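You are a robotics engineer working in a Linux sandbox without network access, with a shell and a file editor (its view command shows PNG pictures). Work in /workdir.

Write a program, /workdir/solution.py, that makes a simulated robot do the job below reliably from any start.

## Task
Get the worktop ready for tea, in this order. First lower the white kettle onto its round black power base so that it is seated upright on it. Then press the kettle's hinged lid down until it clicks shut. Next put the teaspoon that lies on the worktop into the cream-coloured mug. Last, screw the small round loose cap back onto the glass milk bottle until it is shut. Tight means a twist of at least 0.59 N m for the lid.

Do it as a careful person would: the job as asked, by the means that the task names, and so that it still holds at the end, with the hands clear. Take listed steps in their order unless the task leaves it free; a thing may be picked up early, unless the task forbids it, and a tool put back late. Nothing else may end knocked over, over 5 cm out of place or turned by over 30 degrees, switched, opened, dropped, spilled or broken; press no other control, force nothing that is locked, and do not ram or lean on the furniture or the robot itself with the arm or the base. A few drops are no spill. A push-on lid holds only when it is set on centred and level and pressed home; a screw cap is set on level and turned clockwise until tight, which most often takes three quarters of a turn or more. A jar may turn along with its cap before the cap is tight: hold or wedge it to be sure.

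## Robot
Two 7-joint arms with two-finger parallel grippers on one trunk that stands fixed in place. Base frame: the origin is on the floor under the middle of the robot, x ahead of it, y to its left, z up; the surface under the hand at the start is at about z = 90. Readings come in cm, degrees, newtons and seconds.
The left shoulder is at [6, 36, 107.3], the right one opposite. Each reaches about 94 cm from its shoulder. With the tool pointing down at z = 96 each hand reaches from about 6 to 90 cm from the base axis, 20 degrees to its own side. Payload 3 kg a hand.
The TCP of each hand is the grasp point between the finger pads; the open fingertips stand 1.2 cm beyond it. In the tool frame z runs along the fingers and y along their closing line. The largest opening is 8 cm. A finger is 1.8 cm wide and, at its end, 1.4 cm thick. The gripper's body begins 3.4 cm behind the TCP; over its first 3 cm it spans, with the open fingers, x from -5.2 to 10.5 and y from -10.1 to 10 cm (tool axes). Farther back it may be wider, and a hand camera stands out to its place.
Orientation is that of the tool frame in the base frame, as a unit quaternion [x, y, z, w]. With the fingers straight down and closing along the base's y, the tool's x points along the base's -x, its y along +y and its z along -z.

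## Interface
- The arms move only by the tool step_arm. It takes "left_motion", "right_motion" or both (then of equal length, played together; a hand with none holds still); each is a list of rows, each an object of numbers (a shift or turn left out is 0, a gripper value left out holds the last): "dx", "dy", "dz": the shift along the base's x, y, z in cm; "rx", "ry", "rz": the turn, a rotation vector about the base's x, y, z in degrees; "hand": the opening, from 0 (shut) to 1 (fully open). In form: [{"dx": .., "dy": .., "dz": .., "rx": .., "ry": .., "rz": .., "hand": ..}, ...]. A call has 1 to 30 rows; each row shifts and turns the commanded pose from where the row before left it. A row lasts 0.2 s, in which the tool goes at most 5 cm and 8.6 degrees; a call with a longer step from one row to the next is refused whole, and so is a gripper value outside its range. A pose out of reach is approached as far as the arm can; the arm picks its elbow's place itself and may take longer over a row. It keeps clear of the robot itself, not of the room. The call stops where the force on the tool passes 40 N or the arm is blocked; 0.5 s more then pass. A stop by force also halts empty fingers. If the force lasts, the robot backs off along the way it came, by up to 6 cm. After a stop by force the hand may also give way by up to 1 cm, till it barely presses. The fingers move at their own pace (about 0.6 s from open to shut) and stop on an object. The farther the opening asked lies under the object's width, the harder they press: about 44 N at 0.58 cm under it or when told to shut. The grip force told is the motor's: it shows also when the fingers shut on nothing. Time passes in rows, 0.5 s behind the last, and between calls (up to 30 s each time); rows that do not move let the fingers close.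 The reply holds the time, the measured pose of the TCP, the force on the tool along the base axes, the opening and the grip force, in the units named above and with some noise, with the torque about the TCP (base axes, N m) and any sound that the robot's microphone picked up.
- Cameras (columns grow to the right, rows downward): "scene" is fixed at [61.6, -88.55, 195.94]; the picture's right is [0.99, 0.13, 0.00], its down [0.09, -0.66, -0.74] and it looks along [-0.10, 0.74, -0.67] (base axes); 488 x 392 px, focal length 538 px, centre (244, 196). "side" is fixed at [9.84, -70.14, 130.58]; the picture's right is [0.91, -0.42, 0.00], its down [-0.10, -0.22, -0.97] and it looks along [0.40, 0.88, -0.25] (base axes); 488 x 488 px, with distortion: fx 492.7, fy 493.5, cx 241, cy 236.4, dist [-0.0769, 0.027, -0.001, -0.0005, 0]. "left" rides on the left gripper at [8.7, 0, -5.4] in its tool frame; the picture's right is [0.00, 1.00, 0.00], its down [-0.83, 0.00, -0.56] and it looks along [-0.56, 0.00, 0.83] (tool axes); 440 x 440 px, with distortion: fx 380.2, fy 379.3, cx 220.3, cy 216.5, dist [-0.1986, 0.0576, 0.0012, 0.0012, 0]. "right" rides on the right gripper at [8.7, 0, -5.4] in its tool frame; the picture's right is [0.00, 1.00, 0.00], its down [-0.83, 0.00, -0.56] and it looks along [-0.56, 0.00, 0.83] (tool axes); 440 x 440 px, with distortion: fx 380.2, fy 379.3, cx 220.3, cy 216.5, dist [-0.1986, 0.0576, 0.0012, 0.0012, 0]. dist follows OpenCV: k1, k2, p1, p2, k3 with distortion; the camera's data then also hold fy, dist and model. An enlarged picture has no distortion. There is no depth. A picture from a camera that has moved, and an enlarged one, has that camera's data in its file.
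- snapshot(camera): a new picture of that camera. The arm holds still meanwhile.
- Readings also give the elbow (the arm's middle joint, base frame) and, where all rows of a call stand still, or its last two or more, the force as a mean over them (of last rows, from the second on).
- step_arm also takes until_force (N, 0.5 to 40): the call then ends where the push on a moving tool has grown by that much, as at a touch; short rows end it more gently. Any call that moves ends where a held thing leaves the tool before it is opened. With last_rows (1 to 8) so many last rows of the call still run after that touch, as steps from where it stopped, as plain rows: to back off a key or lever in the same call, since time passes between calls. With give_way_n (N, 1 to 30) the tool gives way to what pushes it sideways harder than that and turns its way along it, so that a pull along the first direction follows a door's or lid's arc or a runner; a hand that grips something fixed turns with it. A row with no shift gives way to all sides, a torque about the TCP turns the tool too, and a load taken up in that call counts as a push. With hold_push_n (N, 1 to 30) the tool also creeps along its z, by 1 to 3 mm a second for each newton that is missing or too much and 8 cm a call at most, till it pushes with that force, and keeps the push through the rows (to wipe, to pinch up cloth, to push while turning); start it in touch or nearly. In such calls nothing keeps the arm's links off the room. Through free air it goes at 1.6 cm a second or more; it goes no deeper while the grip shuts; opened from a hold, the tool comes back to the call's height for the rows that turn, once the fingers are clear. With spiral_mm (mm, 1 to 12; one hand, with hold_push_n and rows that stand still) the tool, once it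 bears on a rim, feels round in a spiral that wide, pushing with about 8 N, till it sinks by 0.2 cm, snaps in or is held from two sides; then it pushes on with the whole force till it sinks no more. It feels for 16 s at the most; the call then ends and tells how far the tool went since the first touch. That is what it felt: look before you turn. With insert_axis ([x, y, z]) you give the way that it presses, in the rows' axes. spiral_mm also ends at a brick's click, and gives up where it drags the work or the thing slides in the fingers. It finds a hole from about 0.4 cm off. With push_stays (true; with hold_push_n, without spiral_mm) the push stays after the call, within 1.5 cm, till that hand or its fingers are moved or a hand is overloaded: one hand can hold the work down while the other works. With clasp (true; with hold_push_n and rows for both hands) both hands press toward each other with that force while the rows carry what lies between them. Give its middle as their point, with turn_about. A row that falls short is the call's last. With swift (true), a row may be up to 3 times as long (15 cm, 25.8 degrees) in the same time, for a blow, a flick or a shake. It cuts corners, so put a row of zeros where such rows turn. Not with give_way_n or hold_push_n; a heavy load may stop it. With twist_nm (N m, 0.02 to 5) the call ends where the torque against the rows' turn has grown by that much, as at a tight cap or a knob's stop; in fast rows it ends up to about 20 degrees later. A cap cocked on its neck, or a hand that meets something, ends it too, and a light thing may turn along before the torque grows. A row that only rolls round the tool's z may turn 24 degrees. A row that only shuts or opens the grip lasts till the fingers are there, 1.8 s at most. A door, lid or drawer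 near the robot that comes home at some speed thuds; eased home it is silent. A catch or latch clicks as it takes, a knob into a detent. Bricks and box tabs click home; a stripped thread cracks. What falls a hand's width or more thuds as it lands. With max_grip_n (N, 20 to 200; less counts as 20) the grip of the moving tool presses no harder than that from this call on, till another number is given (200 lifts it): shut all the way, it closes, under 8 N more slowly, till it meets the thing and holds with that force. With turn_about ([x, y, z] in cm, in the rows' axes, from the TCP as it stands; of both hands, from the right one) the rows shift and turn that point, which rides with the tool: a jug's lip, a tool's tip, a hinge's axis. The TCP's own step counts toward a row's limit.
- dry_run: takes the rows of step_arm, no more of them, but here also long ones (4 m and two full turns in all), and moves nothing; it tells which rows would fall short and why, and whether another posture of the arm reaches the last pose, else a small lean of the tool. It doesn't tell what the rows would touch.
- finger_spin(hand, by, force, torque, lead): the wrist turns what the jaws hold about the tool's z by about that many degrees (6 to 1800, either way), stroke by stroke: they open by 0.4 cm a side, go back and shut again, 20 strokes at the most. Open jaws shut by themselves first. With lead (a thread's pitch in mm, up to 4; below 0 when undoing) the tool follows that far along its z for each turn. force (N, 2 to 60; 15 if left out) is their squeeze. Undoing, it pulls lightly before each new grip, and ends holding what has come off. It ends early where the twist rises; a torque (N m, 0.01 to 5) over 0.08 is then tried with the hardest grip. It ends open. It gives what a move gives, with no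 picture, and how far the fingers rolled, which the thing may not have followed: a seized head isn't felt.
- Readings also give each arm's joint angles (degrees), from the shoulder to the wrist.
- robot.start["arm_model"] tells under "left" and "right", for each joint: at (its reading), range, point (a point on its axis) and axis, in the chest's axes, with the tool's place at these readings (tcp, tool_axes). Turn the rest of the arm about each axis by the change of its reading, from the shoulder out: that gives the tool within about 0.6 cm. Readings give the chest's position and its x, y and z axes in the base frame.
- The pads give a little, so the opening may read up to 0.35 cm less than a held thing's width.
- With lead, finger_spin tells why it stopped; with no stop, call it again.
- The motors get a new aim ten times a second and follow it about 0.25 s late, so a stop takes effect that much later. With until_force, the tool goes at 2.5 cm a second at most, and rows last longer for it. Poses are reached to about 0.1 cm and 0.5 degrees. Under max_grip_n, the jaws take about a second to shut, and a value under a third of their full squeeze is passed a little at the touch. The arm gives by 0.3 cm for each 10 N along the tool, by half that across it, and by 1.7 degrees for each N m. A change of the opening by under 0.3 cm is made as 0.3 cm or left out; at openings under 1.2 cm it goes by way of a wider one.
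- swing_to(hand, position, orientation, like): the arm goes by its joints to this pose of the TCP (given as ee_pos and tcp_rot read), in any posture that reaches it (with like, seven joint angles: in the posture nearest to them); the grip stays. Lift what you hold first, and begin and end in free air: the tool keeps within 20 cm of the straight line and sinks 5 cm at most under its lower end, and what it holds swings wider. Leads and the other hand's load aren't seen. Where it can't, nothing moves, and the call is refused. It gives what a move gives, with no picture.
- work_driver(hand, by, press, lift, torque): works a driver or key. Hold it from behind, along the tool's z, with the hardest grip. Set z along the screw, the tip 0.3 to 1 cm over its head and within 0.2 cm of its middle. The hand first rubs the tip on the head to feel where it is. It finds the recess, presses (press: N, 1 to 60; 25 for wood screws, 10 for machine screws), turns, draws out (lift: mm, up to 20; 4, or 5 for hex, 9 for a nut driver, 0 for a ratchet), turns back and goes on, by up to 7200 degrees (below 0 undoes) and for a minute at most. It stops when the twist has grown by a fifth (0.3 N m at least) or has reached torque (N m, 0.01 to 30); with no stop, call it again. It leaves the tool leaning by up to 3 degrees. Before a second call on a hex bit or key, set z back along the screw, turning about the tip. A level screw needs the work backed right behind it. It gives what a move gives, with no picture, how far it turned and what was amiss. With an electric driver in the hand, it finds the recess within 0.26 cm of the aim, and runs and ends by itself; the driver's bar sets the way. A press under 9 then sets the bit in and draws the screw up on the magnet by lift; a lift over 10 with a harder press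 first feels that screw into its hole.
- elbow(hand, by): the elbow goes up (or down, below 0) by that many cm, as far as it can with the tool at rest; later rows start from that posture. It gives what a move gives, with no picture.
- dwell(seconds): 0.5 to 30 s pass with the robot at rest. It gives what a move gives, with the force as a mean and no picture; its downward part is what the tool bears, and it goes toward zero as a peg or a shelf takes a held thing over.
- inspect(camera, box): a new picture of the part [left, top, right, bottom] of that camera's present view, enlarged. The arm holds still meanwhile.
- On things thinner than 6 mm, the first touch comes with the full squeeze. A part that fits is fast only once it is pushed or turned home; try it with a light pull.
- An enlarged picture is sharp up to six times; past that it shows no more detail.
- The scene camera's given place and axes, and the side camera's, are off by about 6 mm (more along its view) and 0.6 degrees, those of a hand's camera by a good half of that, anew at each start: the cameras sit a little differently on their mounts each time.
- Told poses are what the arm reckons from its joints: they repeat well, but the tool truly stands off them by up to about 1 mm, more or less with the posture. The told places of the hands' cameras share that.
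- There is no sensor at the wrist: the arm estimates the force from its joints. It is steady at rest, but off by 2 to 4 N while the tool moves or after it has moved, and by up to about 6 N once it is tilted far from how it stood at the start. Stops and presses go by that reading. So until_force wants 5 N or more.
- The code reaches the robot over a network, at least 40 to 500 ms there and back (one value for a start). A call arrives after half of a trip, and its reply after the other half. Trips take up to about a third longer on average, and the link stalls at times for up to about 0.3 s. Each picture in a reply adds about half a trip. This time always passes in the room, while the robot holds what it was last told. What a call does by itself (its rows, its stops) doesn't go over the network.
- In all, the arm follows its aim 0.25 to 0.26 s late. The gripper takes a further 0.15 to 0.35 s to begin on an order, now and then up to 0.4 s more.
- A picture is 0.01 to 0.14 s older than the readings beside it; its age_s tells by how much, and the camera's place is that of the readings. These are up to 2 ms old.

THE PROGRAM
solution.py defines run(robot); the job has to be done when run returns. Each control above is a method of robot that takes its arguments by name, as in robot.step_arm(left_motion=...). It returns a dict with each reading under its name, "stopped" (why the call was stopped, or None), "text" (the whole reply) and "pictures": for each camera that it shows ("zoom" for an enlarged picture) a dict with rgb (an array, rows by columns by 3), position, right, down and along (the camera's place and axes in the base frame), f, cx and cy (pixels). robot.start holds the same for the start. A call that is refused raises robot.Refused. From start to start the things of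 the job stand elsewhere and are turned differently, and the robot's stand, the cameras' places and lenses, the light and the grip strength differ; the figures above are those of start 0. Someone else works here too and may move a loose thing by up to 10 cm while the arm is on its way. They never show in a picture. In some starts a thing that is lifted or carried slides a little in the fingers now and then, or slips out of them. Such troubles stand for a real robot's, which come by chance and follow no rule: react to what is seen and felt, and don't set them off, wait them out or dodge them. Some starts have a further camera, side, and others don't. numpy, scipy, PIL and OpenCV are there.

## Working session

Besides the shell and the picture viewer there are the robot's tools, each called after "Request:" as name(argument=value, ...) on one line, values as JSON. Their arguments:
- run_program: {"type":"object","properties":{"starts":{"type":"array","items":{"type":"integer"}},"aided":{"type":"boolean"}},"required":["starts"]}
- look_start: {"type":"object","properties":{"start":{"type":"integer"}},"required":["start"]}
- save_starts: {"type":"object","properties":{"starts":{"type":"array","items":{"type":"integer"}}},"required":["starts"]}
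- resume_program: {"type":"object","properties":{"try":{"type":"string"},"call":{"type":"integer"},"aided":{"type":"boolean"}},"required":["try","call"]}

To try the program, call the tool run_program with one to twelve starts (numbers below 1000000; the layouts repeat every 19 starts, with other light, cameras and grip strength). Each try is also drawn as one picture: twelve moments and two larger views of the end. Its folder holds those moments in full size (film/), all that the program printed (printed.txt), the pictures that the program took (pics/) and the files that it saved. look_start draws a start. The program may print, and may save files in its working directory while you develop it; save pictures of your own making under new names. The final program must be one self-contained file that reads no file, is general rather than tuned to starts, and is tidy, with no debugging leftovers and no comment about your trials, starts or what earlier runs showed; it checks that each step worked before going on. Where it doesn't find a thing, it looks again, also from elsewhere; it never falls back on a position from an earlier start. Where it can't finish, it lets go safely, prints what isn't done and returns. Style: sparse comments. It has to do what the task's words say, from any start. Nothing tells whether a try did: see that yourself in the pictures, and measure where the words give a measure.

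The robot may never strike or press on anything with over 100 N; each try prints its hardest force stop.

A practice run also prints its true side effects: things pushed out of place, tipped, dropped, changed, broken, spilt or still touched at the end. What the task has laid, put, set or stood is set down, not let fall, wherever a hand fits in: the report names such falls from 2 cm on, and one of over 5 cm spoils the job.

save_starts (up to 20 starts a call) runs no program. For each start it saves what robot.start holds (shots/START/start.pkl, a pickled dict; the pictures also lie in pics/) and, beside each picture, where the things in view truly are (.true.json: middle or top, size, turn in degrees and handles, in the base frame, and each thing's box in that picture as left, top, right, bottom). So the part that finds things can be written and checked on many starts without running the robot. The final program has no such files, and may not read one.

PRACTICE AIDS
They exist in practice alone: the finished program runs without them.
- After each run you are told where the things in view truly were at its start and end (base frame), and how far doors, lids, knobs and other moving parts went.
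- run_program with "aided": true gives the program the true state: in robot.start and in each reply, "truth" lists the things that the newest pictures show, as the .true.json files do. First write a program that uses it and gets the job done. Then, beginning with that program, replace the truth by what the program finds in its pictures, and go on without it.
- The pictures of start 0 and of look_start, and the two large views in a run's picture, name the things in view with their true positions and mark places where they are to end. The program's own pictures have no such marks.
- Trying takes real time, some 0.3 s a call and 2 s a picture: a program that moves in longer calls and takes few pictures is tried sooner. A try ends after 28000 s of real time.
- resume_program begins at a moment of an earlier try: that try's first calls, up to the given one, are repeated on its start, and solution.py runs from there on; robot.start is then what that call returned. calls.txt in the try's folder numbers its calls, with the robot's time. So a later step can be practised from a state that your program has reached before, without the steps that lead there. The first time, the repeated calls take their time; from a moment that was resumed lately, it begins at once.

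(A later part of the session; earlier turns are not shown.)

```bash
cd /workdir; ls; wc -l src/*.py old/c_rig.py tools/*.py; cat src/a_head.py src/b_arm.py
```

```text
exp
old
pics
runs
shots
solution.py
src
start0
tools
viz
  159 src/a_head.py
  249 src/b_arm.py
  132 src/d_picture.py
  134 src/e_things.py
  131 src/f_find.py
   75 old/c_rig.py
   45 tools/cam.py
    3 tools/core.py
    3 tools/core1.py
   53 tools/fing.py
   14 tools/grid.py
   15 tools/mont.py
   12 tools/room.py
   47 tools/scan1.py
   30 tools/scan2.py
    9 tools/summ.py
   54 tools/vz.py
 1165 total
"""Tea things: seat the kettle, shut its lid, put the teaspoon in the mug, cap the milk bottle.

Lengths are in cm, angles in degrees, forces in N. Poses are 4 x 4 matrices in the robot's base
frame, and most helpers take whole batches of them.
"""
import itertools
from collections import namedtuple

import cv2
import numpy as np
from numpy.linalg import inv
from scipy import ndimage
from scipy.spatial.transform import Rotation

TOP = 90.0
AHEAD, LEFT, UP = np.eye(3)
HANDS = ("left", "right")
RNG = np.random.default_rng(1)


class Trouble(Exception):
    """A step did not go as planned."""


# ---------------------------------------------------------------- geometry

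def norm(v):
    return np.sqrt(np.einsum("...i,...i", v, v))


def unit(v):
    v = np.asarray(v, float)
    return v / np.maximum(norm(v), 1e-9)[..., None]


def xyz(x, y, z):
    return np.stack(np.broadcast_arrays(x, y, z), -1).astype(float)


def heading(angle):
    return xyz(np.cos(np.radians(angle)), np.sin(np.radians(angle)), 0)


def bearing(v):
    return np.degrees(np.arctan2(v[..., 1], v[..., 0]))


def wrap(angle):
    return (angle + 180.0) % 360.0 - 180.0


def level(v, z=0.0):
    return xyz(v[..., 0], v[..., 1], z)


def spin(vector):
    """Rotation matrix of a rotation vector."""
    angle = np.radians(norm(vector))[..., None, None]
    cross = np.cross(np.eye(3), unit(vector)[..., None, :])
    return np.eye(3) + np.sin(angle) * cross + (1 - np.cos(angle)) * (cross @ cross)


def turn(axis, angle):
    return spin(np.asarray(angle, float)[..., None] * axis)


def turn_between(a, b):
    """Rotation vector that takes the orientation of pose a to that of pose b."""
    m = b[..., :3, :3] @ np.swapaxes(a[..., :3, :3], -1, -2)
    sine = xyz(m[..., 2, 1] - m[..., 1, 2], m[..., 0, 2] - m[..., 2, 0], m[..., 1, 0] - m[..., 0, 1])
    return unit(sine) * np.degrees(np.arctan2(norm(sine), np.einsum("...ii", m) - 1))[..., None]


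def frame(position=(0, 0, 0), axes=np.eye(3)):
    T = np.zeros(np.broadcast_shapes(np.shape(position)[:-1], axes.shape[:-2]) + (4, 4))
    T[..., :3, :3], T[..., :3, 3], T[..., 3, 3] = axes, position, 1
    return T


def upright(position, yaw=0.0):
    return frame(position, turn(UP, yaw))


def place(T):
    return T[..., :3, 3]


def yaw_of(T):
    return bearing(T[..., :3, 0])


def apply(T, points):
    """Points (..., n, 3) or one point, taken out of the frames T."""
    points = np.asarray(points, float)
    moved = points @ np.swapaxes(T[..., :3, :3], -1, -2)
    return moved + (place(T) if points.ndim == 1 else place(T)[..., None, :])


def shifted(T, by):
    return frame(place(T) + by, T[..., :3, :3])


def lifted(T, height):
    return shifted(T, xyz(0, 0, height))


def backed(T, distance):
    return shifted(T, -np.asarray(distance)[..., None] * T[..., :3, 2])


def tool_pose(position, azimuth, lean=0.0, roll=0.0):
    """Fingers lean from straight down toward the azimuth; at roll 0 the camera is on the underside."""
    return frame(position, turn(UP, azimuth) @ turn(LEFT, 180 - np.asarray(lean)) @ turn(UP, roll))


def blend(a, b, count):
    """Poses (..., count, 4, 4) on the straight way from a, which is left out, to b."""
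    part = np.arange(1, count + 1)[:, None] / count
    return frame(place(a)[..., None, :] + part * (place(b) - place(a))[..., None, :],
                 spin(part * turn_between(a, b)[..., None, :]) @ a[..., None, :3, :3])


def chain(first, *legs):
    """A path from the first pose through legs (pose, count of steps)."""
    parts = [first[..., None, :, :]]
    for goal, count in legs:
        parts.append(blend(parts[-1][..., -1, :, :], goal, count))
    batch = np.broadcast_shapes(*(part.shape[:-3] for part in parts))
    return np.concatenate([np.broadcast_to(part, batch + part.shape[-3:]) for part in parts], -3)


def resample(path, step, angle, ease=0):
    """Poses along a path, at most step and angle apart, with some slower ones at either end."""
    shifts, turns = np.diff(place(path), axis=0), turn_between(path[:-1], path[1:])
    marks = np.r_[0, np.cumsum(np.maximum(norm(shifts) / step, norm(turns) / angle) + 1e-6)]
    rows = np.arange(int(np.ceil(marks[-1])) + ease)
    speed = np.minimum(np.minimum(rows + 1, len(rows) - rows), ease + 1)
    at = np.interp(np.cumsum(speed) / speed.sum() * marks[-1], marks, np.arange(len(marks)))
    leg = np.minimum(at.astype(int), len(shifts) - 1)
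    part = (at - leg)[:, None]
    return frame(place(path)[leg] + part * shifts[leg], spin(part * turns[leg]) @ path[leg, :3, :3])


def spacing(a, b):
    """Distances between all points of a and all points of b."""
    square = (a * a).sum(-1)[..., None] + (b * b).sum(-1)[..., None, :] - 2 * a @ np.swapaxes(b, -1, -2)
    return np.sqrt(np.maximum(square, 0))


def polyline(corners, step):
    """Evenly spread points along a line through the corners; further columns are interpolated too."""
    corners = np.array(corners, float)
    marks = np.r_[0, np.cumsum(norm(np.diff(corners[:, :3], axis=0)))]
    at = np.linspace(0, marks[-1], int(marks[-1] / step) + 2)
    return np.stack([np.interp(at, marks, column) for column in corners.T], -1)


def draw(low, high, count):
    return RNG.uniform(low, high, count)


# ---------------------------------------------------------------- the arms

# Balls (joint, x, y, z, radius) that cover the right arm at zero readings, from its shoulder.
LINK_BALLS = np.array([
    (1, 0, -7.5, 0, 6.0), (1, 0, -2, -6, 6.5), (1, 0, 0, -14, 6.5), (1, 0, 0, -24, 8.0),
    (2, 0, 7.5, 0, 6.0), (2, 0, 3, 6, 6.5), (2, 0, 0, 13, 6.2), (2, 0, 0, 19, 6.2),
    (3, 1, 1, 25, 6.2), (3, 5, 3.5, 29, 6.0), (3, 8.2, 6, 31.6, 5.8),
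    (4, 8.2, -6, 31.6, 5.8), (4, 8.2, 0, 31.6, 5.8), (4, 4, -3.5, 35, 6.0), (4, 0.3, -0.5, 40, 6.2),
    (5, 0, 0.5, 47, 6.2), (5, 0, 5, 52, 4.8), (5, 0, 7.7, 57, 3.8), (5, 0, 8.7, 62.5, 4.0),
    (5, 0, 8.2, 70, 5.2), (5, 0, 3, 70, 5.5),
    (6, 0, -1, 70, 5.2), (6, -8.8, 0, 66, 5.0), (6, -7.5, 0, 71, 5.4), (7, -8.8, 0, 77, 4.8)], float)
# Balls (x, y, z, radius) in the tool frame: hand body, wrist buttons, camera and its mount.
HAND_BALLS = np.array(
    [(0, y, -5.6, 2.2) for y in np.linspace(-8.2, 8.2, 7)]
    + [(0, y, -8.0, 3.0) for y in np.linspace(-7.6, 7.6, 5)]
    + [(0, 6.2, -12.2, 3.0), (0, -6.2, -12.2, 3.0), (9.0, 0, -5.8, 2.0), (6.0, 0, -7.8, 1.4)]
    + [(-4.0, y, z, 1.5) for y in (-1.0, 1.0) for z in (-5.6, -7.6)], float)
LINKS, BODY = len(LINK_BALLS), len(LINK_BALLS) + len(HAND_BALLS)
REST = np.array([0.0, -32.0, 0.0, 105.0, 0.0, 100.0, 0.0])


def finger_balls(opening):
    return np.array([(0, s * (opening / 2 + y), z, r) for s in (-1, 1)
                     for y, z, r in ((0.7, 0.3, 1.0), (1.2, -2.0, 1.4))], float)


class Arm:
    """Kinematics of one arm, for many postures at once."""

    def __init__(self, model, chest, mirrored):
        self.low, self.high = np.array(model["range"], float).T
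        self.axes = unit(model["axis"])
        self.points = np.array(model["point"], float) + chest
        self.shoulder = self.points[0].copy()
        tcp = frame(np.array(model["tcp"]) + chest, Rotation.from_matrix(np.array(model["tool_axes"]).T).as_matrix())
        links = self.links(-np.array(model["at"], float)[None])[0]
        self.axes = np.einsum("jab,jb->ja", links[:, :3, :3], self.axes)
        self.points = np.array([apply(T, p) for T, p in zip(links, self.points)])
        self.tcp = links[6] @ tcp
        self.ball_link = LINK_BALLS[:, 0].astype(int) - 1
        self.ball_place = LINK_BALLS[:, 1:4] * [1, -1 if mirrored else 1, 1] + self.shoulder

    def links(self, q):
        K = np.cross(np.eye(3), self.axes[:, None, :])
        twist = frame(-(K @ self.points[..., None])[..., 0], K)
        twist[:, 3, 3] = 0
        a = np.radians(q)[..., None, None]
        T = np.eye(4) + np.sin(a) * twist + (1 - np.cos(a)) * (twist @ twist)
        for j in range(1, 7):
            T[:, j] = T[:, j - 1] @ T[:, j]
        return T

    def pose(self, q):
        return self.links(np.reshape(q, (-1, 7)))[:, 6].reshape(np.shape(q)[:-1] + (4, 4)) @ self.tcp

    def solve(self, goals, q, rounds=30, damping=0.05):
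        """Damped least squares from the postures q; gives the postures and which of them arrived."""
        q, busy = np.array(q, float), np.arange(len(q))
        for _ in range(rounds):
            links = self.links(q[busy])
            tool = links[:, 6] @ self.tcp
            miss = np.c_[(place(goals[busy]) - place(tool)) / 30, np.radians(turn_between(tool, goals[busy]))]
            far = norm(miss) > 1.5e-3
            busy, links, tool, miss = busy[far], links[far], tool[far], miss[far]
            if not len(busy):
                break
            axes = (links[..., :3, :3] @ self.axes[..., None])[..., 0]
            points = (links[..., :3, :3] @ self.points[..., None])[..., 0] + place(links)
            Jt = np.concatenate([np.cross(axes, place(tool)[:, None] - points) / 30, axes], -1)
            miss *= np.minimum(1, 0.6 / norm(miss))[:, None]
            step = Jt @ np.linalg.solve(Jt.transpose(0, 2, 1) @ Jt + damping ** 2 * np.eye(6), miss[..., None])
            q[busy] = np.clip(q[busy] + np.degrees(step[..., 0]), self.low, self.high)
        return q, ~np.isin(np.arange(len(q)), busy)

    def seeds(self, count):
        return RNG.uniform([-100, -60, -100, 30, -150, 0, self.low[6]],
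                           [100, 80, 100, 160, 150, 160, self.high[6]], (count, 7))

    def slack(self, q):
        return np.minimum(q - self.low, self.high - q).min(-1)

    def balls(self, q, riding):
        """Centres (posture, ball, xyz) and radii of the links' balls, then of those riding on the tool."""
        links = self.links(q)
        own = links[:, self.ball_link]
        centres = (own[..., :3, :3] @ self.ball_place[..., None])[..., 0] + place(own)
        return (np.concatenate([centres, apply(links[:, 6] @ self.tcp, riding[:, :3])], 1),
                np.r_[LINK_BALLS[:, 4], riding[:, 3]])


# ---------------------------------------------------------------- obstacles and path planning

class Solid:
    """Boxes (three ranges), upright cylinders (x, y, radius, low, high) and balls (x, y, z, radius)."""

    def __init__(self, boxes=(), cylinders=(), balls=()):
        self.boxes = np.array(boxes, float).reshape(-1, 3, 2)
        self.cylinders = np.array(cylinders, float).reshape(-1, 5)
        self.balls = np.array(balls, float).reshape(-1, 4)
        hoops = [np.c_[[x, y, z] + (r - 1) * heading(np.arange(0, 360, 25)), np.ones(15)]
                 for x, y, r, low, high in self.cylinders for z in np.arange(low + 1, high, 3.0)]
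        self.shell = np.vstack(hoops + [self.balls])
        corners = np.vstack([self.boxes[..., 0], self.boxes[..., 1], self.shell[:, :3] - self.shell[:, 3:] - 3,
                             self.shell[:, :3] + self.shell[:, 3:] + 3])
        self.bounds = corners.min(0) - 12, corners.max(0) + 12

    def distance(self, points):
        """Distance of points from the surface, negative inside; only near ones are told exactly."""
        result = np.full(points.shape[:-1], 20.0)
        near = ((points > self.bounds[0]) & (points < self.bounds[1])).all(-1)
        points, best = points[near], result[near]
        for box in self.boxes:
            out = np.abs(points - box.mean(1)) - (box[:, 1] - box[:, 0]) / 2
            best = np.minimum(best, norm(np.maximum(out, 0)) + np.minimum(out.max(-1, initial=-99), 0))
        for x, y, radius, low, high in self.cylinders:
            side = np.hypot(points[:, 0] - x, points[:, 1] - y) - radius
            end = np.abs(points[:, 2] - (low + high) / 2) - (high - low) / 2
            best = np.minimum(best, np.hypot(side.clip(0), end.clip(0)) + np.minimum(np.maximum(side, end), 0))
        if len(self.balls):
            best = np.minimum(best, (spacing(points, self.balls[:, :3]) - self.balls[:, 3]).min(-1))
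        result[near] = best
        return result


def distance_to(placed, points):
    """Distance of points from the nearest of some solids, each given as (pose, solid)."""
    return np.min([solid.distance(apply(inv(pose), points)) for pose, solid in placed], 0)


Plan = namedtuple("Plan", "index posture clearance")
Task = namedtuple("Task", "solid poses")


class Space:
    """The room that one arm, its hand and a small load have among the obstacles and over the worktop."""

    def __init__(self, arm, obstacles, worktop, opening, load=()):
        self.arm, self.obstacles, self.worktop = arm, obstacles, worktop
        self.riding = np.vstack([HAND_BALLS, finger_balls(opening), np.reshape(load, (-1, 4))])

    def gaps(self, centres, radii, body, task):
        """Least gap of balls; at a task only the first so many keep off the worktop and its thing."""
        least = (distance_to(self.obstacles, centres) - radii).min(-1)
        if task is not None:
            centres, radii = centres[..., :body, :], radii[:body]
            least = np.minimum(least, (task.solid.distance(apply(inv(task.poses), centres)) - radii).min(-1) + 0.5)
        return np.minimum(least, (distance_to([self.worktop], centres) - radii).min(-1))

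    def clearance(self, q, task=None):
        """Least gap for each posture; the arm's links count with an extra margin."""
        centres, radii = self.arm.balls(q.reshape(-1, 7), self.riding)
        padded = radii + (np.arange(len(radii)) < LINKS)
        least = self.gaps(centres[:, 4:].reshape(q.shape[:-1] + (-1, 3)), padded[4:], BODY - 4, task)
        for near, far, margin in ((slice(0, 8), slice(19, None), 1.5), (slice(8, 19), slice(LINKS, None), -1.0)):
            own = spacing(centres[:, near], centres[:, far]) - radii[near, None] - radii[far]
            least = np.minimum(least, own.min((1, 2)).reshape(least.shape) - margin)
        return least

    def sift(self, paths, task=None, start=None, merit=0.0, near=None, tries=500, need=0.4):
        """Ranks tool paths (path, step) that the arm can follow, from the posture start or from any.

        A task gives the solid that is handled and its pose at every step."""
        merit = np.broadcast_to(merit, len(paths))

        def part(index):
            return task and Task(task.solid, np.broadcast_to(task.poses, paths.shape)[index])

        gap = self.gaps(apply(paths, self.riding[:, :3]), self.riding[:, 3], len(HAND_BALLS), part(slice(None)))
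        reached = norm(place(paths) - self.arm.shoulder).max(1) < 100
        index = np.flatnonzero((gap.min(1) > need) & reached)
        if not len(index):
            return []
        if start is None:
            index = np.resize(index, tries)
            q, fine = self.arm.solve(paths[index, 0], self.arm.seeds(tries))
            index, q = index[fine], q[fine]
        else:
            q = np.tile(start, (len(index), 1))
        track, stride = np.zeros((len(q), 0, 7)), np.zeros(len(q))
        for step in range(paths.shape[1]):
            new, fine = self.arm.solve(paths[index, step], q, rounds=7, damping=0.02)
            stride = np.maximum(stride, np.abs(new - q).max(1, initial=0))
            fine &= (stride < 28) & (self.arm.slack(new) > (3 if start is None else 1))
            track = np.concatenate([track, new[:, None]], 1)[fine]
            index, q, stride = index[fine], new[fine], stride[fine]
        if not len(index):
            return []
        gap = self.clearance(track, part(index))
        score = (np.minimum(gap.min(1), 3) + 0.3 * np.minimum(gap, 4).mean(1) + merit[index] - 0.05 * stride
                 + 0.12 * np.minimum(self.arm.slack(track).min(1), 18))
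        if near is not None:
            score -= 0.008 * norm(track[:, 0] - near)
        return [Plan(index[i], track[i, 0], gap[i].min()) for i in np.argsort(-score) if gap[i].min() > need]

    def route(self, start, goal, margin=2.5, rounds=700):
        """Postures from start to goal, joined by straight joint moves (bidirectional RRT), or None."""
        ends = self.clearance(np.array([start, goal])) - 0.15

        def free(a, b):
            q = np.linspace(a, b, int(np.abs(b - a).max() / 2.0) + 2)
            need = np.minimum(ends[0] + 0.08 * norm(q - start), ends[1] + 0.08 * norm(q - goal))
            return (self.clearance(q) >= np.minimum(need, margin)).all()

        def grow(tree, target):
            nodes, parents = tree
            i = int(np.argmin(norm(np.array(nodes) - target)))
            way = target - nodes[i]
            new = nodes[i] + way * min(1.0, RNG.uniform(15, 70) / max(norm(way), 1e-6))
            if not free(nodes[i], new):
                return None
            nodes.append(new)
            parents.append(i)
            return new

        def branch(tree):
            i, out = len(tree[0]) - 1, []
            while i >= 0:
                out.append(tree[0][i])
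                i = tree[1][i]
            return out

        if free(start, goal):
            return [start, goal]
        trees = [([start], [-1]), ([goal], [-1])]
        for k in range(rounds):
            target = start + RNG.uniform() * (goal - start) + RNG.normal(0, 30 + 0.1 * k, 7)
            reached = new = grow(trees[k % 2], np.clip(target, self.arm.low + 4, self.arm.high - 4))
            while reached is not None:
                reached = grow(trees[1 - k % 2], new)
                if reached is not None and norm(reached - new) < 1e-6:
                    return self.shorten(branch(trees[0])[::-1] + branch(trees[1])[1:], free)
        return None

    @staticmethod
    def shorten(path, free):
        for _ in range(30):
            if len(path) < 3:
                break
            i, j = np.sort(RNG.choice(len(path) - 1, 2, replace=False))
            a, b = (path[k] + RNG.uniform() * (path[k + 1] - path[k]) for k in (i, j))
            if free(a, b):
                path = path[:i + 1] + [a, b] + path[j + 1:]
        out, i = [path[0]], 0
        while i < len(path) - 1:
            i = next(j for j in range(len(path) - 1, i, -1) if j == i + 1 or free(path[i], path[j]))
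            out.append(path[i])
        return out
```

```bash
cd /workdir; cat src/d_picture.py src/e_things.py
```

```text
# ---------------------------------------------------------------- pictures

# Edges of a finger pad, as pairs of ends in the tool frame, with y counted from the pad's face.
PAD_EDGES = np.array([
    ((0.90, -0.045, 1.00), (0.90, 0.945, 1.02)), ((0.89, 1.003, 0.90), (0.89, 1.007, -0.51)),
    ((0.82, 0.909, -0.51), (-0.85, 0.901, -0.51)), ((-0.86, 0.888, -0.52), (-0.85, 0.092, -0.50)),
    ((-0.87, 0.060, -0.50), (-0.87, 0.048, 0.12)), ((-0.49, -0.111, 0.48), (0.01, -0.293, 0.54))])
FINGER_HULL = np.array([(x, y, z) for x in (-1.1, 1.1)
                        for y, z in ((-0.4, 1.2), (1.7, 1.2), (-0.4, -0.6), (1.3, -3), (3.2, -3))])


def sample(image, pixels):
    """Bilinear values of an image at pixels (..., 2)."""
    flat = pixels.reshape(-1, 2).astype(np.float32)
    padded = np.resize(flat, (-(-len(flat) // 512), 512, 2))
    values = cv2.remap(image, padded, None, cv2.INTER_LINEAR, borderMode=cv2.BORDER_REPLICATE)
    return values.reshape((-1,) + image.shape[2:])[:len(flat)].reshape(pixels.shape[:-1] + image.shape[2:])


def blur(image, sigma):
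    return cv2.GaussianBlur(image, (0, 0), sigma)


def tensor(tones, sigma):
    """Squared gradients (xx, xy, yy) of an image without its soft shading, summed over the channels."""
    smooth = blur(tones, sigma) - blur(tones, 3 * sigma)
    gx, gy = (cv2.Scharr(smooth, cv2.CV_32F, *order, scale=sigma / 32) for order in ((1, 0), (0, 1)))
    return np.stack([(gx * gx).sum(-1), (gx * gy).sum(-1), (gy * gy).sum(-1)], -1)


def lattice(*steps, count=2):
    """Offsets on a regular grid; a step of zero leaves that axis out."""
    return np.array(list(itertools.product(*(np.arange(-count, count + 1) * s if s else [0.0] for s in steps))))


class Picture:
    """A picture with its camera's pose; its tones are log brightness, redness and blueness."""

    def __init__(self, data, pose):
        self.pose, self.eye = pose, place(pose)
        self.focal = np.array([data["f"], data.get("fy", data["f"])])
        self.centre = np.array([data["cx"], data["cy"]])
        self.lens = data.get("dist", [0.0] * 5)
        red, green, blue = np.log(np.moveaxis(data["rgb"], -1, 0).astype(np.float32) + 12)
        self.tones = np.stack([(red + 2 * green + blue) / 4, red - green, blue - (red + green) / 2], -1)
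        self.usable = np.pad(np.ones(np.array(red.shape) - 6, np.float32), 3)
        self.tensors = {}

    def pixels(self, points):
        local = (points - self.eye) @ self.pose[:3, :3]
        depth = np.maximum(local[..., 2], 0.01)
        x, y = local[..., 0] / depth, local[..., 1] / depth
        k1, k2, p1, p2, k3 = self.lens
        r2 = np.minimum(x * x + y * y, 1.5)
        gain = 1 + r2 * (k1 + r2 * (k2 + r2 * k3))
        bent = np.stack([x * gain + 2 * p1 * x * y + p2 * (r2 + 2 * x * x),
                         y * gain + 2 * p2 * x * y + p1 * (r2 + 2 * y * y)], -1)
        return np.clip(bent * self.focal + self.centre, -999, 1999)

    def scale(self, point):
        """Pixels to a centimetre at a point."""
        return self.focal[0] / norm(point - self.eye)

    def blank(self, corners):
        cv2.fillConvexPoly(self.usable, cv2.convexHull(self.pixels(corners).astype(np.int32)), 0)

    def colours(self, points):
        """Tones at points, and which of the points are in view."""
        pixels = self.pixels(points)
        return sample(self.tones, pixels), sample(self.usable, pixels)

    def edges(self, points, tangents, width):
        """Squared gradient across and along curves at their points, and which points are in view."""
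        sigma = min((0.9, 1.4, 2.2, 3.5, 5.5), key=lambda s: abs(s - width))
        if sigma not in self.tensors:
            self.tensors[sigma] = tensor(self.tones, sigma)
        pixels = self.pixels(points)
        u, v = np.moveaxis(unit(self.pixels(points + 0.05 * tangents) - pixels), -1, 0)
        xx, xy, yy = np.moveaxis(sample(self.tensors[sigma], pixels), -1, 0)
        along = np.maximum(xx * u * u + 2 * xy * u * v + yy * v * v, 0)
        return np.maximum(xx + yy - along, 0), along, sample(self.usable, pixels)

    def strength(self, poses, points, tangents, width):
        """How strong the edges are under curves set at each of the poses; made to be climbed."""
        across, _, seen = self.edges(apply(poses, points), tangents @ np.swapaxes(poses[..., :3, :3], -1, -2), width)
        return (np.log1p(across / 0.012 ** 2) * seen).sum(-1), seen.sum(-1)


def camera_pose(data):
    axes = np.array([data["right"], data["down"], data["along"]]).T
    return frame(data["position"], Rotation.from_matrix(axes).as_matrix())


def true_mount(data, mount, opening):
    """Where a hand's camera really sits on the tool, from the finger pads in its picture."""
    ends = PAD_EDGES + [0, opening / 2, 0]
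    ends = np.concatenate([ends, ends * [1, -1, 1]])
    lines = [polyline(pair, 0.12)[1:-1] for pair in ends]
    points = np.vstack(lines)
    tangents = np.vstack([np.tile(unit(b - a), (len(line), 1)) for (a, b), line in zip(ends, lines)])
    for step, count in ((0.13, 6), (0.06, 2), (0.03, 2), (0.012, 2)):
        offsets = lattice(step, step, 1.7 * step, 5 * step * (count == 2), count=count)
        trials = mount @ upright(offsets[:, :3], offsets[:, 3])
        total, seen = Picture(data, mount).strength(mount @ inv(trials), points, tangents, 25 * step + 0.6)
        mount = trials[np.argmax(total / (seen + 10))]
    return mount


class Chart:
    """Level sections through the room as the pictures show them, on a grid in a given frame."""

    def __init__(self, pictures, pose, x_range, y_range, density):
        self.pictures, self.pose, self.density = pictures, pose, density
        self.x, self.y = np.meshgrid(np.arange(*x_range, 1 / density), np.arange(*y_range, 1 / density))
        self.sections = {}

    def section(self, height):
        """Edge directions (as cosine and sine of twice the normal's angle) and tones, summed over the
        pictures, and the number of pictures that show each cell."""
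        if height not in self.sections:
            points = apply(self.pose, xyz(self.x, self.y, height))
            field, tones, count = 0, 0, 0
            for picture in self.pictures:
                colours, seen = picture.colours(points)
                xx, xy, yy = np.moveaxis(tensor(colours, 1.0), -1, 0)
                seen = cv2.erode(seen, np.ones((5, 5)))
                field = field + np.stack([xx - yy, 2 * xy], -1) * (seen / (xx + yy + 0.015 ** 2))[..., None]
                tones, count = tones + colours * seen[..., None], count + seen
            self.sections[height] = field, tones, count
        return self.sections[height]


# ---------------------------------------------------------------- what the things look like

ALL, NEAR, FAR = (0, 1), (1, 0), (-1, 0)


def arc(radius, z, facing=ALL, start=0, stop=360):
    """Rows (point, tangent, normal) of a level ring; it shows where the normal faces the eye."""
    radial = heading(np.arange(start, stop, np.clip(25 / radius, 5, 10)))
    return np.c_[radius * radial + z * UP, np.cross(UP, radial), facing[0] * radial + facing[1] * UP]


def stroke(corners, step=0.5):
    points = polyline(corners, step)
    return np.c_[points, unit(np.gradient(points, axis=0)), np.zeros_like(points)]


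def disc(radius, z, centre=(0, 0)):
    return np.vstack([[*centre, z] + r * radius * heading(np.arange(0, 360, step)) for r, step in ((0.5, 60), (1, 30))])


class Outline:
    """Fixed curves, and the contours of round walls (radius, z) and of tubes (x, y, z, radius)."""

    def __init__(self, curves, walls=(), tubes=()):
        self.curves = np.vstack(curves)
        self.walls = [stroke([(r, 0, z) for r, z in wall], 0.6) for wall in walls]
        self.tubes = [polyline(tube, 0.6) for tube in tubes]

    def trace(self, eye):
        """Points and tangents of the edges that an eye at this place sees."""
        points, tangents, normals = np.split(self.curves, 3, 1)
        shown = ((eye - points) * normals).sum(-1) >= 0
        parts = [(points[shown], tangents[shown])]
        for wall, side in itertools.product(self.walls, (-1, 1)):
            radius, z, slope = wall[:, 0], wall[:, 2], wall[:, 3] / wall[:, 5]
            cosine = (radius + slope * (eye[2] - z)) / norm(eye[:2])
            radial = heading(bearing(eye) + side * np.degrees(np.arccos(cosine.clip(-1, 1))))
            shown = np.abs(cosine) < 0.95
            parts.append((level(radius[:, None] * radial, z)[shown], unit(slope[:, None] * radial + UP)[shown]))
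        for tube, side in itertools.product(self.tubes, (-1, 1)):
            along, sight = unit(np.gradient(tube[:, :3], axis=0)), unit(tube[:, :3] - eye)
            across = np.cross(along, sight)
            shown = norm(across) > 0.45
            parts.append(((tube[:, :3] + side * tube[:, 3:] * unit(across))[shown], along[shown]))
        return [np.vstack(column) for column in zip(*parts)]


# A tint says how the tones of some points differ from the worktop's: weights, and the least sum.
Tint = namedtuple("Tint", "points weights least")
DARK, BLUE, RED, YELLOW = (-1, 0, 0), (0, -0.5, 1), (0, 1, 0), (0, -1.2, -1.5)

# A kind of thing, in a frame at the middle of its foot. Its key is a level curve to search for.
Kind = namedtuple("Kind", "solid outline key tint turns least")


def lid_frame(angle):
    """The kettle lid's frame, at the middle of its underside, when it stands open by the angle."""
    return frame((6.1, 0, 19.9), turn(LEFT, angle)) @ frame((-6.1, 0, 0))


def kettle_kind(lid_angle):
    handle = [(6.6, 0, 17.9), (9.8, 0, 18.1), (11.4, 0, 17.3), (12.3, 0, 15.5), (12.8, 0, 7), (11.5, 0, 4.6), (8, 0, 3.7)]
    handle = np.c_[handle, np.full(len(handle), 1.15)]
    lid = lid_frame(lid_angle)
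    plate = apply(lid, np.vstack([disc(5.0, 0.3), disc(2.0, 0.5), [KNOB - 0.8 * UP]]))
    brim = arc(5.9, 0, (0, 0), 20, 130), arc(5.9, 0, (0, 0), 230, 340)
    brim = [np.c_[apply(lid, part[:, :3]), part[:, 3:6] @ lid[:3, :3].T, part[:, 6:]] for part in brim]
    rim = [arc(6.05, 19.5, ALL, 25, 140), arc(6.05, 19.5, ALL, 220, 335)]
    switch = [(*(r * heading(-60))[:2], 2.3, 1.5) for r in (9.3, 11.3)]
    solid = Solid(cylinders=[(0, 0, 7.9, 0, 6), (0, 0, 7.4, 6, 12), (0, 0, 6.8, 12, 19.7)],
                  balls=[*polyline(handle, 1.6), *np.c_[plate, np.full(len(plate), 1.3)], *switch, (-6.8, 0, 18.6, 1.3)])
    outline = Outline(brim + rim * (lid_angle > 45) + [arc(7.8, 0, (1, 0.09)), arc(7.8, 1.3, (1, 0.09))],
                      [[(7.75, 1.5), (6.05, 19)]], [handle])
    dark = np.vstack([polyline(handle, 1.5)[1:-1, :3], apply(lid, disc(4.5, 0.3))])
    return Kind(solid, outline, arc(6.05, 19.5 + 0.4 * (lid_angle < 45)), Tint(dark, DARK, 0.55), True, 0.4)


def mug_kind(with_spoon):
    handle = [(4.2, 0, 8.0, 0.55), (6.0, 0, 8.1, 0.55), (7.1, 0, 6.8, 0.55), (7.0, 0, 4.8, 0.55), (4.2, 0, 2.3, 0.55)]
    solid = Solid(cylinders=[(0, 0, 4.0, 0, 9.6)] + [(0, 0, 5.5, 9.5, 14.5)] * with_spoon,
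                  balls=polyline(handle, 1.2) + [0, 0, 0, 0.4])
    outline = Outline([arc(3.9, 9.4), arc(3.5, 9.4), arc(3.8, 0.2, NEAR)], [[(3.9, 0.8), (3.9, 9)]], [handle])
    return Kind(solid, outline, arc(3.7, 9.5), Tint(disc(3.0, 8.5), YELLOW, 0.08), True, 0.35)


def spoon_kind():
    half = [(-7.0, 0.25, 0.2), (-6.3, 0.48, 0.2), (-3, 0.38, 0.55), (0, 0.25, 1.05), (1.9, 0.25, 1.3), (2.6, 0.75, 1.2),
            (3.4, 1.25, 1.1), (4.4, 1.45, 1.0), (5.5, 1.25, 1.0), (6.5, 0.7, 1.0), (7.0, 0.0, 1.0)]
    edges = [stroke(np.array(half) * [1, side, 1], 0.35) for side in (-1, 1)]
    solid = Solid(balls=[(x, 0, 0.7, 0.7) for x in range(-6, 3)] + [(4.5, 0, 0.7, 1.5), (6, 0, 0.7, 1.1)])
    return Kind(solid, Outline(edges), np.vstack(edges), None, True, 0.5)


def basin_kind():
    corners = [(8.5 * x, 10.2 * y) for x, y in ((1, 1), (-1, 1), (-1, -1), (1, -1))]
    rim = np.vstack([[x, y, 14.2] + 8 * heading(np.linspace(0, 90, 6) + 90 * k) for k, (x, y) in enumerate(corners)])
    rim = stroke(np.vstack([rim, rim[:1]]), 1.0)
    solid = Solid([[(-16.5, 16.5), (-10.2, 10.2), (0, 14.5)], [(-8.5, 8.5), (-18.2, 18.2), (0, 14.5)]],
                  [(x, y, 8, 0, 14.5) for x, y in corners])
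    return Kind(solid, Outline([rim]), rim, Tint(rim[::3, :3] * [0.95, 0.95, 1], BLUE, 0.5), False, 0.3)


KNOB = np.array([-1.3, 0, 2.6])
KINDS = {
    "kettle": kettle_kind(82),
    "base": Kind(Solid(cylinders=[(0, 0, 9.1, 0, 2.4)]), Outline([arc(8.85, 2.35, FAR), arc(9.05, 0.1, NEAR)]),
                 arc(9.0, 1.5), Tint(disc(7.5, 1.8), DARK, 0.6), False, 0.45),
    "mug": mug_kind(False),
    "spoon": spoon_kind(),
    "bottle": Kind(Solid(cylinders=[(0, 0, 3.6, 0, 10), (0, 0, 3.0, 10, 14), (0, 0, 2.3, 14, 19.2)]),
                   Outline([arc(1.85, 18.7), arc(2.05, 17.3), arc(2.5, 13), arc(3.5, 0.2, NEAR)],
                           [[(3.6, 0.8), (3.6, 8), (2.6, 13), (1.85, 16.7)]]),
                   arc(1.95, 18.2), Tint(disc(1.8, 11), (0.2, -0.5, 1), 0.03), False, 0.35),
    "cap": Kind(Solid(cylinders=[(0, 0, 2.2, 0, 1.2)]), Outline([arc(2.15, 1.15, FAR), arc(2.2, 0.05, NEAR)]),
                arc(2.2, 0.7), Tint(disc(1.7, 1.2), BLUE, 0.08), False, 0.5),
    "timer": Kind(Solid(cylinders=[(0, 0, 3.3, 0, 6.2)]), Outline([arc(3.1, 5.3)]),
                  arc(3.1, 5.3), Tint(disc(2.2, 5.9), RED, 0.5), False, 0.3),
    "basin": basin_kind(),
}

# The room's frame lies on the worktop in the corner, with x toward the back wall and y toward the left one.
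DEPTH = 72.6
FURNITURE = Solid([
    [(0, 50), (-300, 50), (-90, 200)], [(-300, 50), (0, 50), (-90, 200)],           # walls
    [(-33, 0), (-170, -55), (52, 200)], [(-29, 0), (-170, -55), (50, 200)],         # cupboard and its light
    [(-38, 0), (-170, -86), (56, 200)], [(-21, 0), (-62, 0), (58, 200)],            # its handles, shelf
    [(-10, 0), (-62, 0), (41, 200)], [(-4.5, 0), (-42, -32), (10, 22)],             # brackets, socket
    [(-22, 0), (-80, -46), (0, 17)], [(-52, 0), (-170, -110), (0, 16)]])            # crockery, draining rack
WORKTOP = Solid([[(-DEPTH - 1, 0), (-300, 0), (-90, 1.9)], [(-300, 0), (-300, 0), (-90, -8)]])
ROOM_EDGES = Outline([stroke(ends, 2.0) for ends in (
    [(-DEPTH, -105, 0), (-DEPTH, 0, 0), (-1, 0, 0)], [(-0.5, -50, 0), (-0.5, 0, 0)], [(0, -50, 0.9), (0, 0, 0.9)],
    [(0, 0, 1), (0, 0, 35)])])
```

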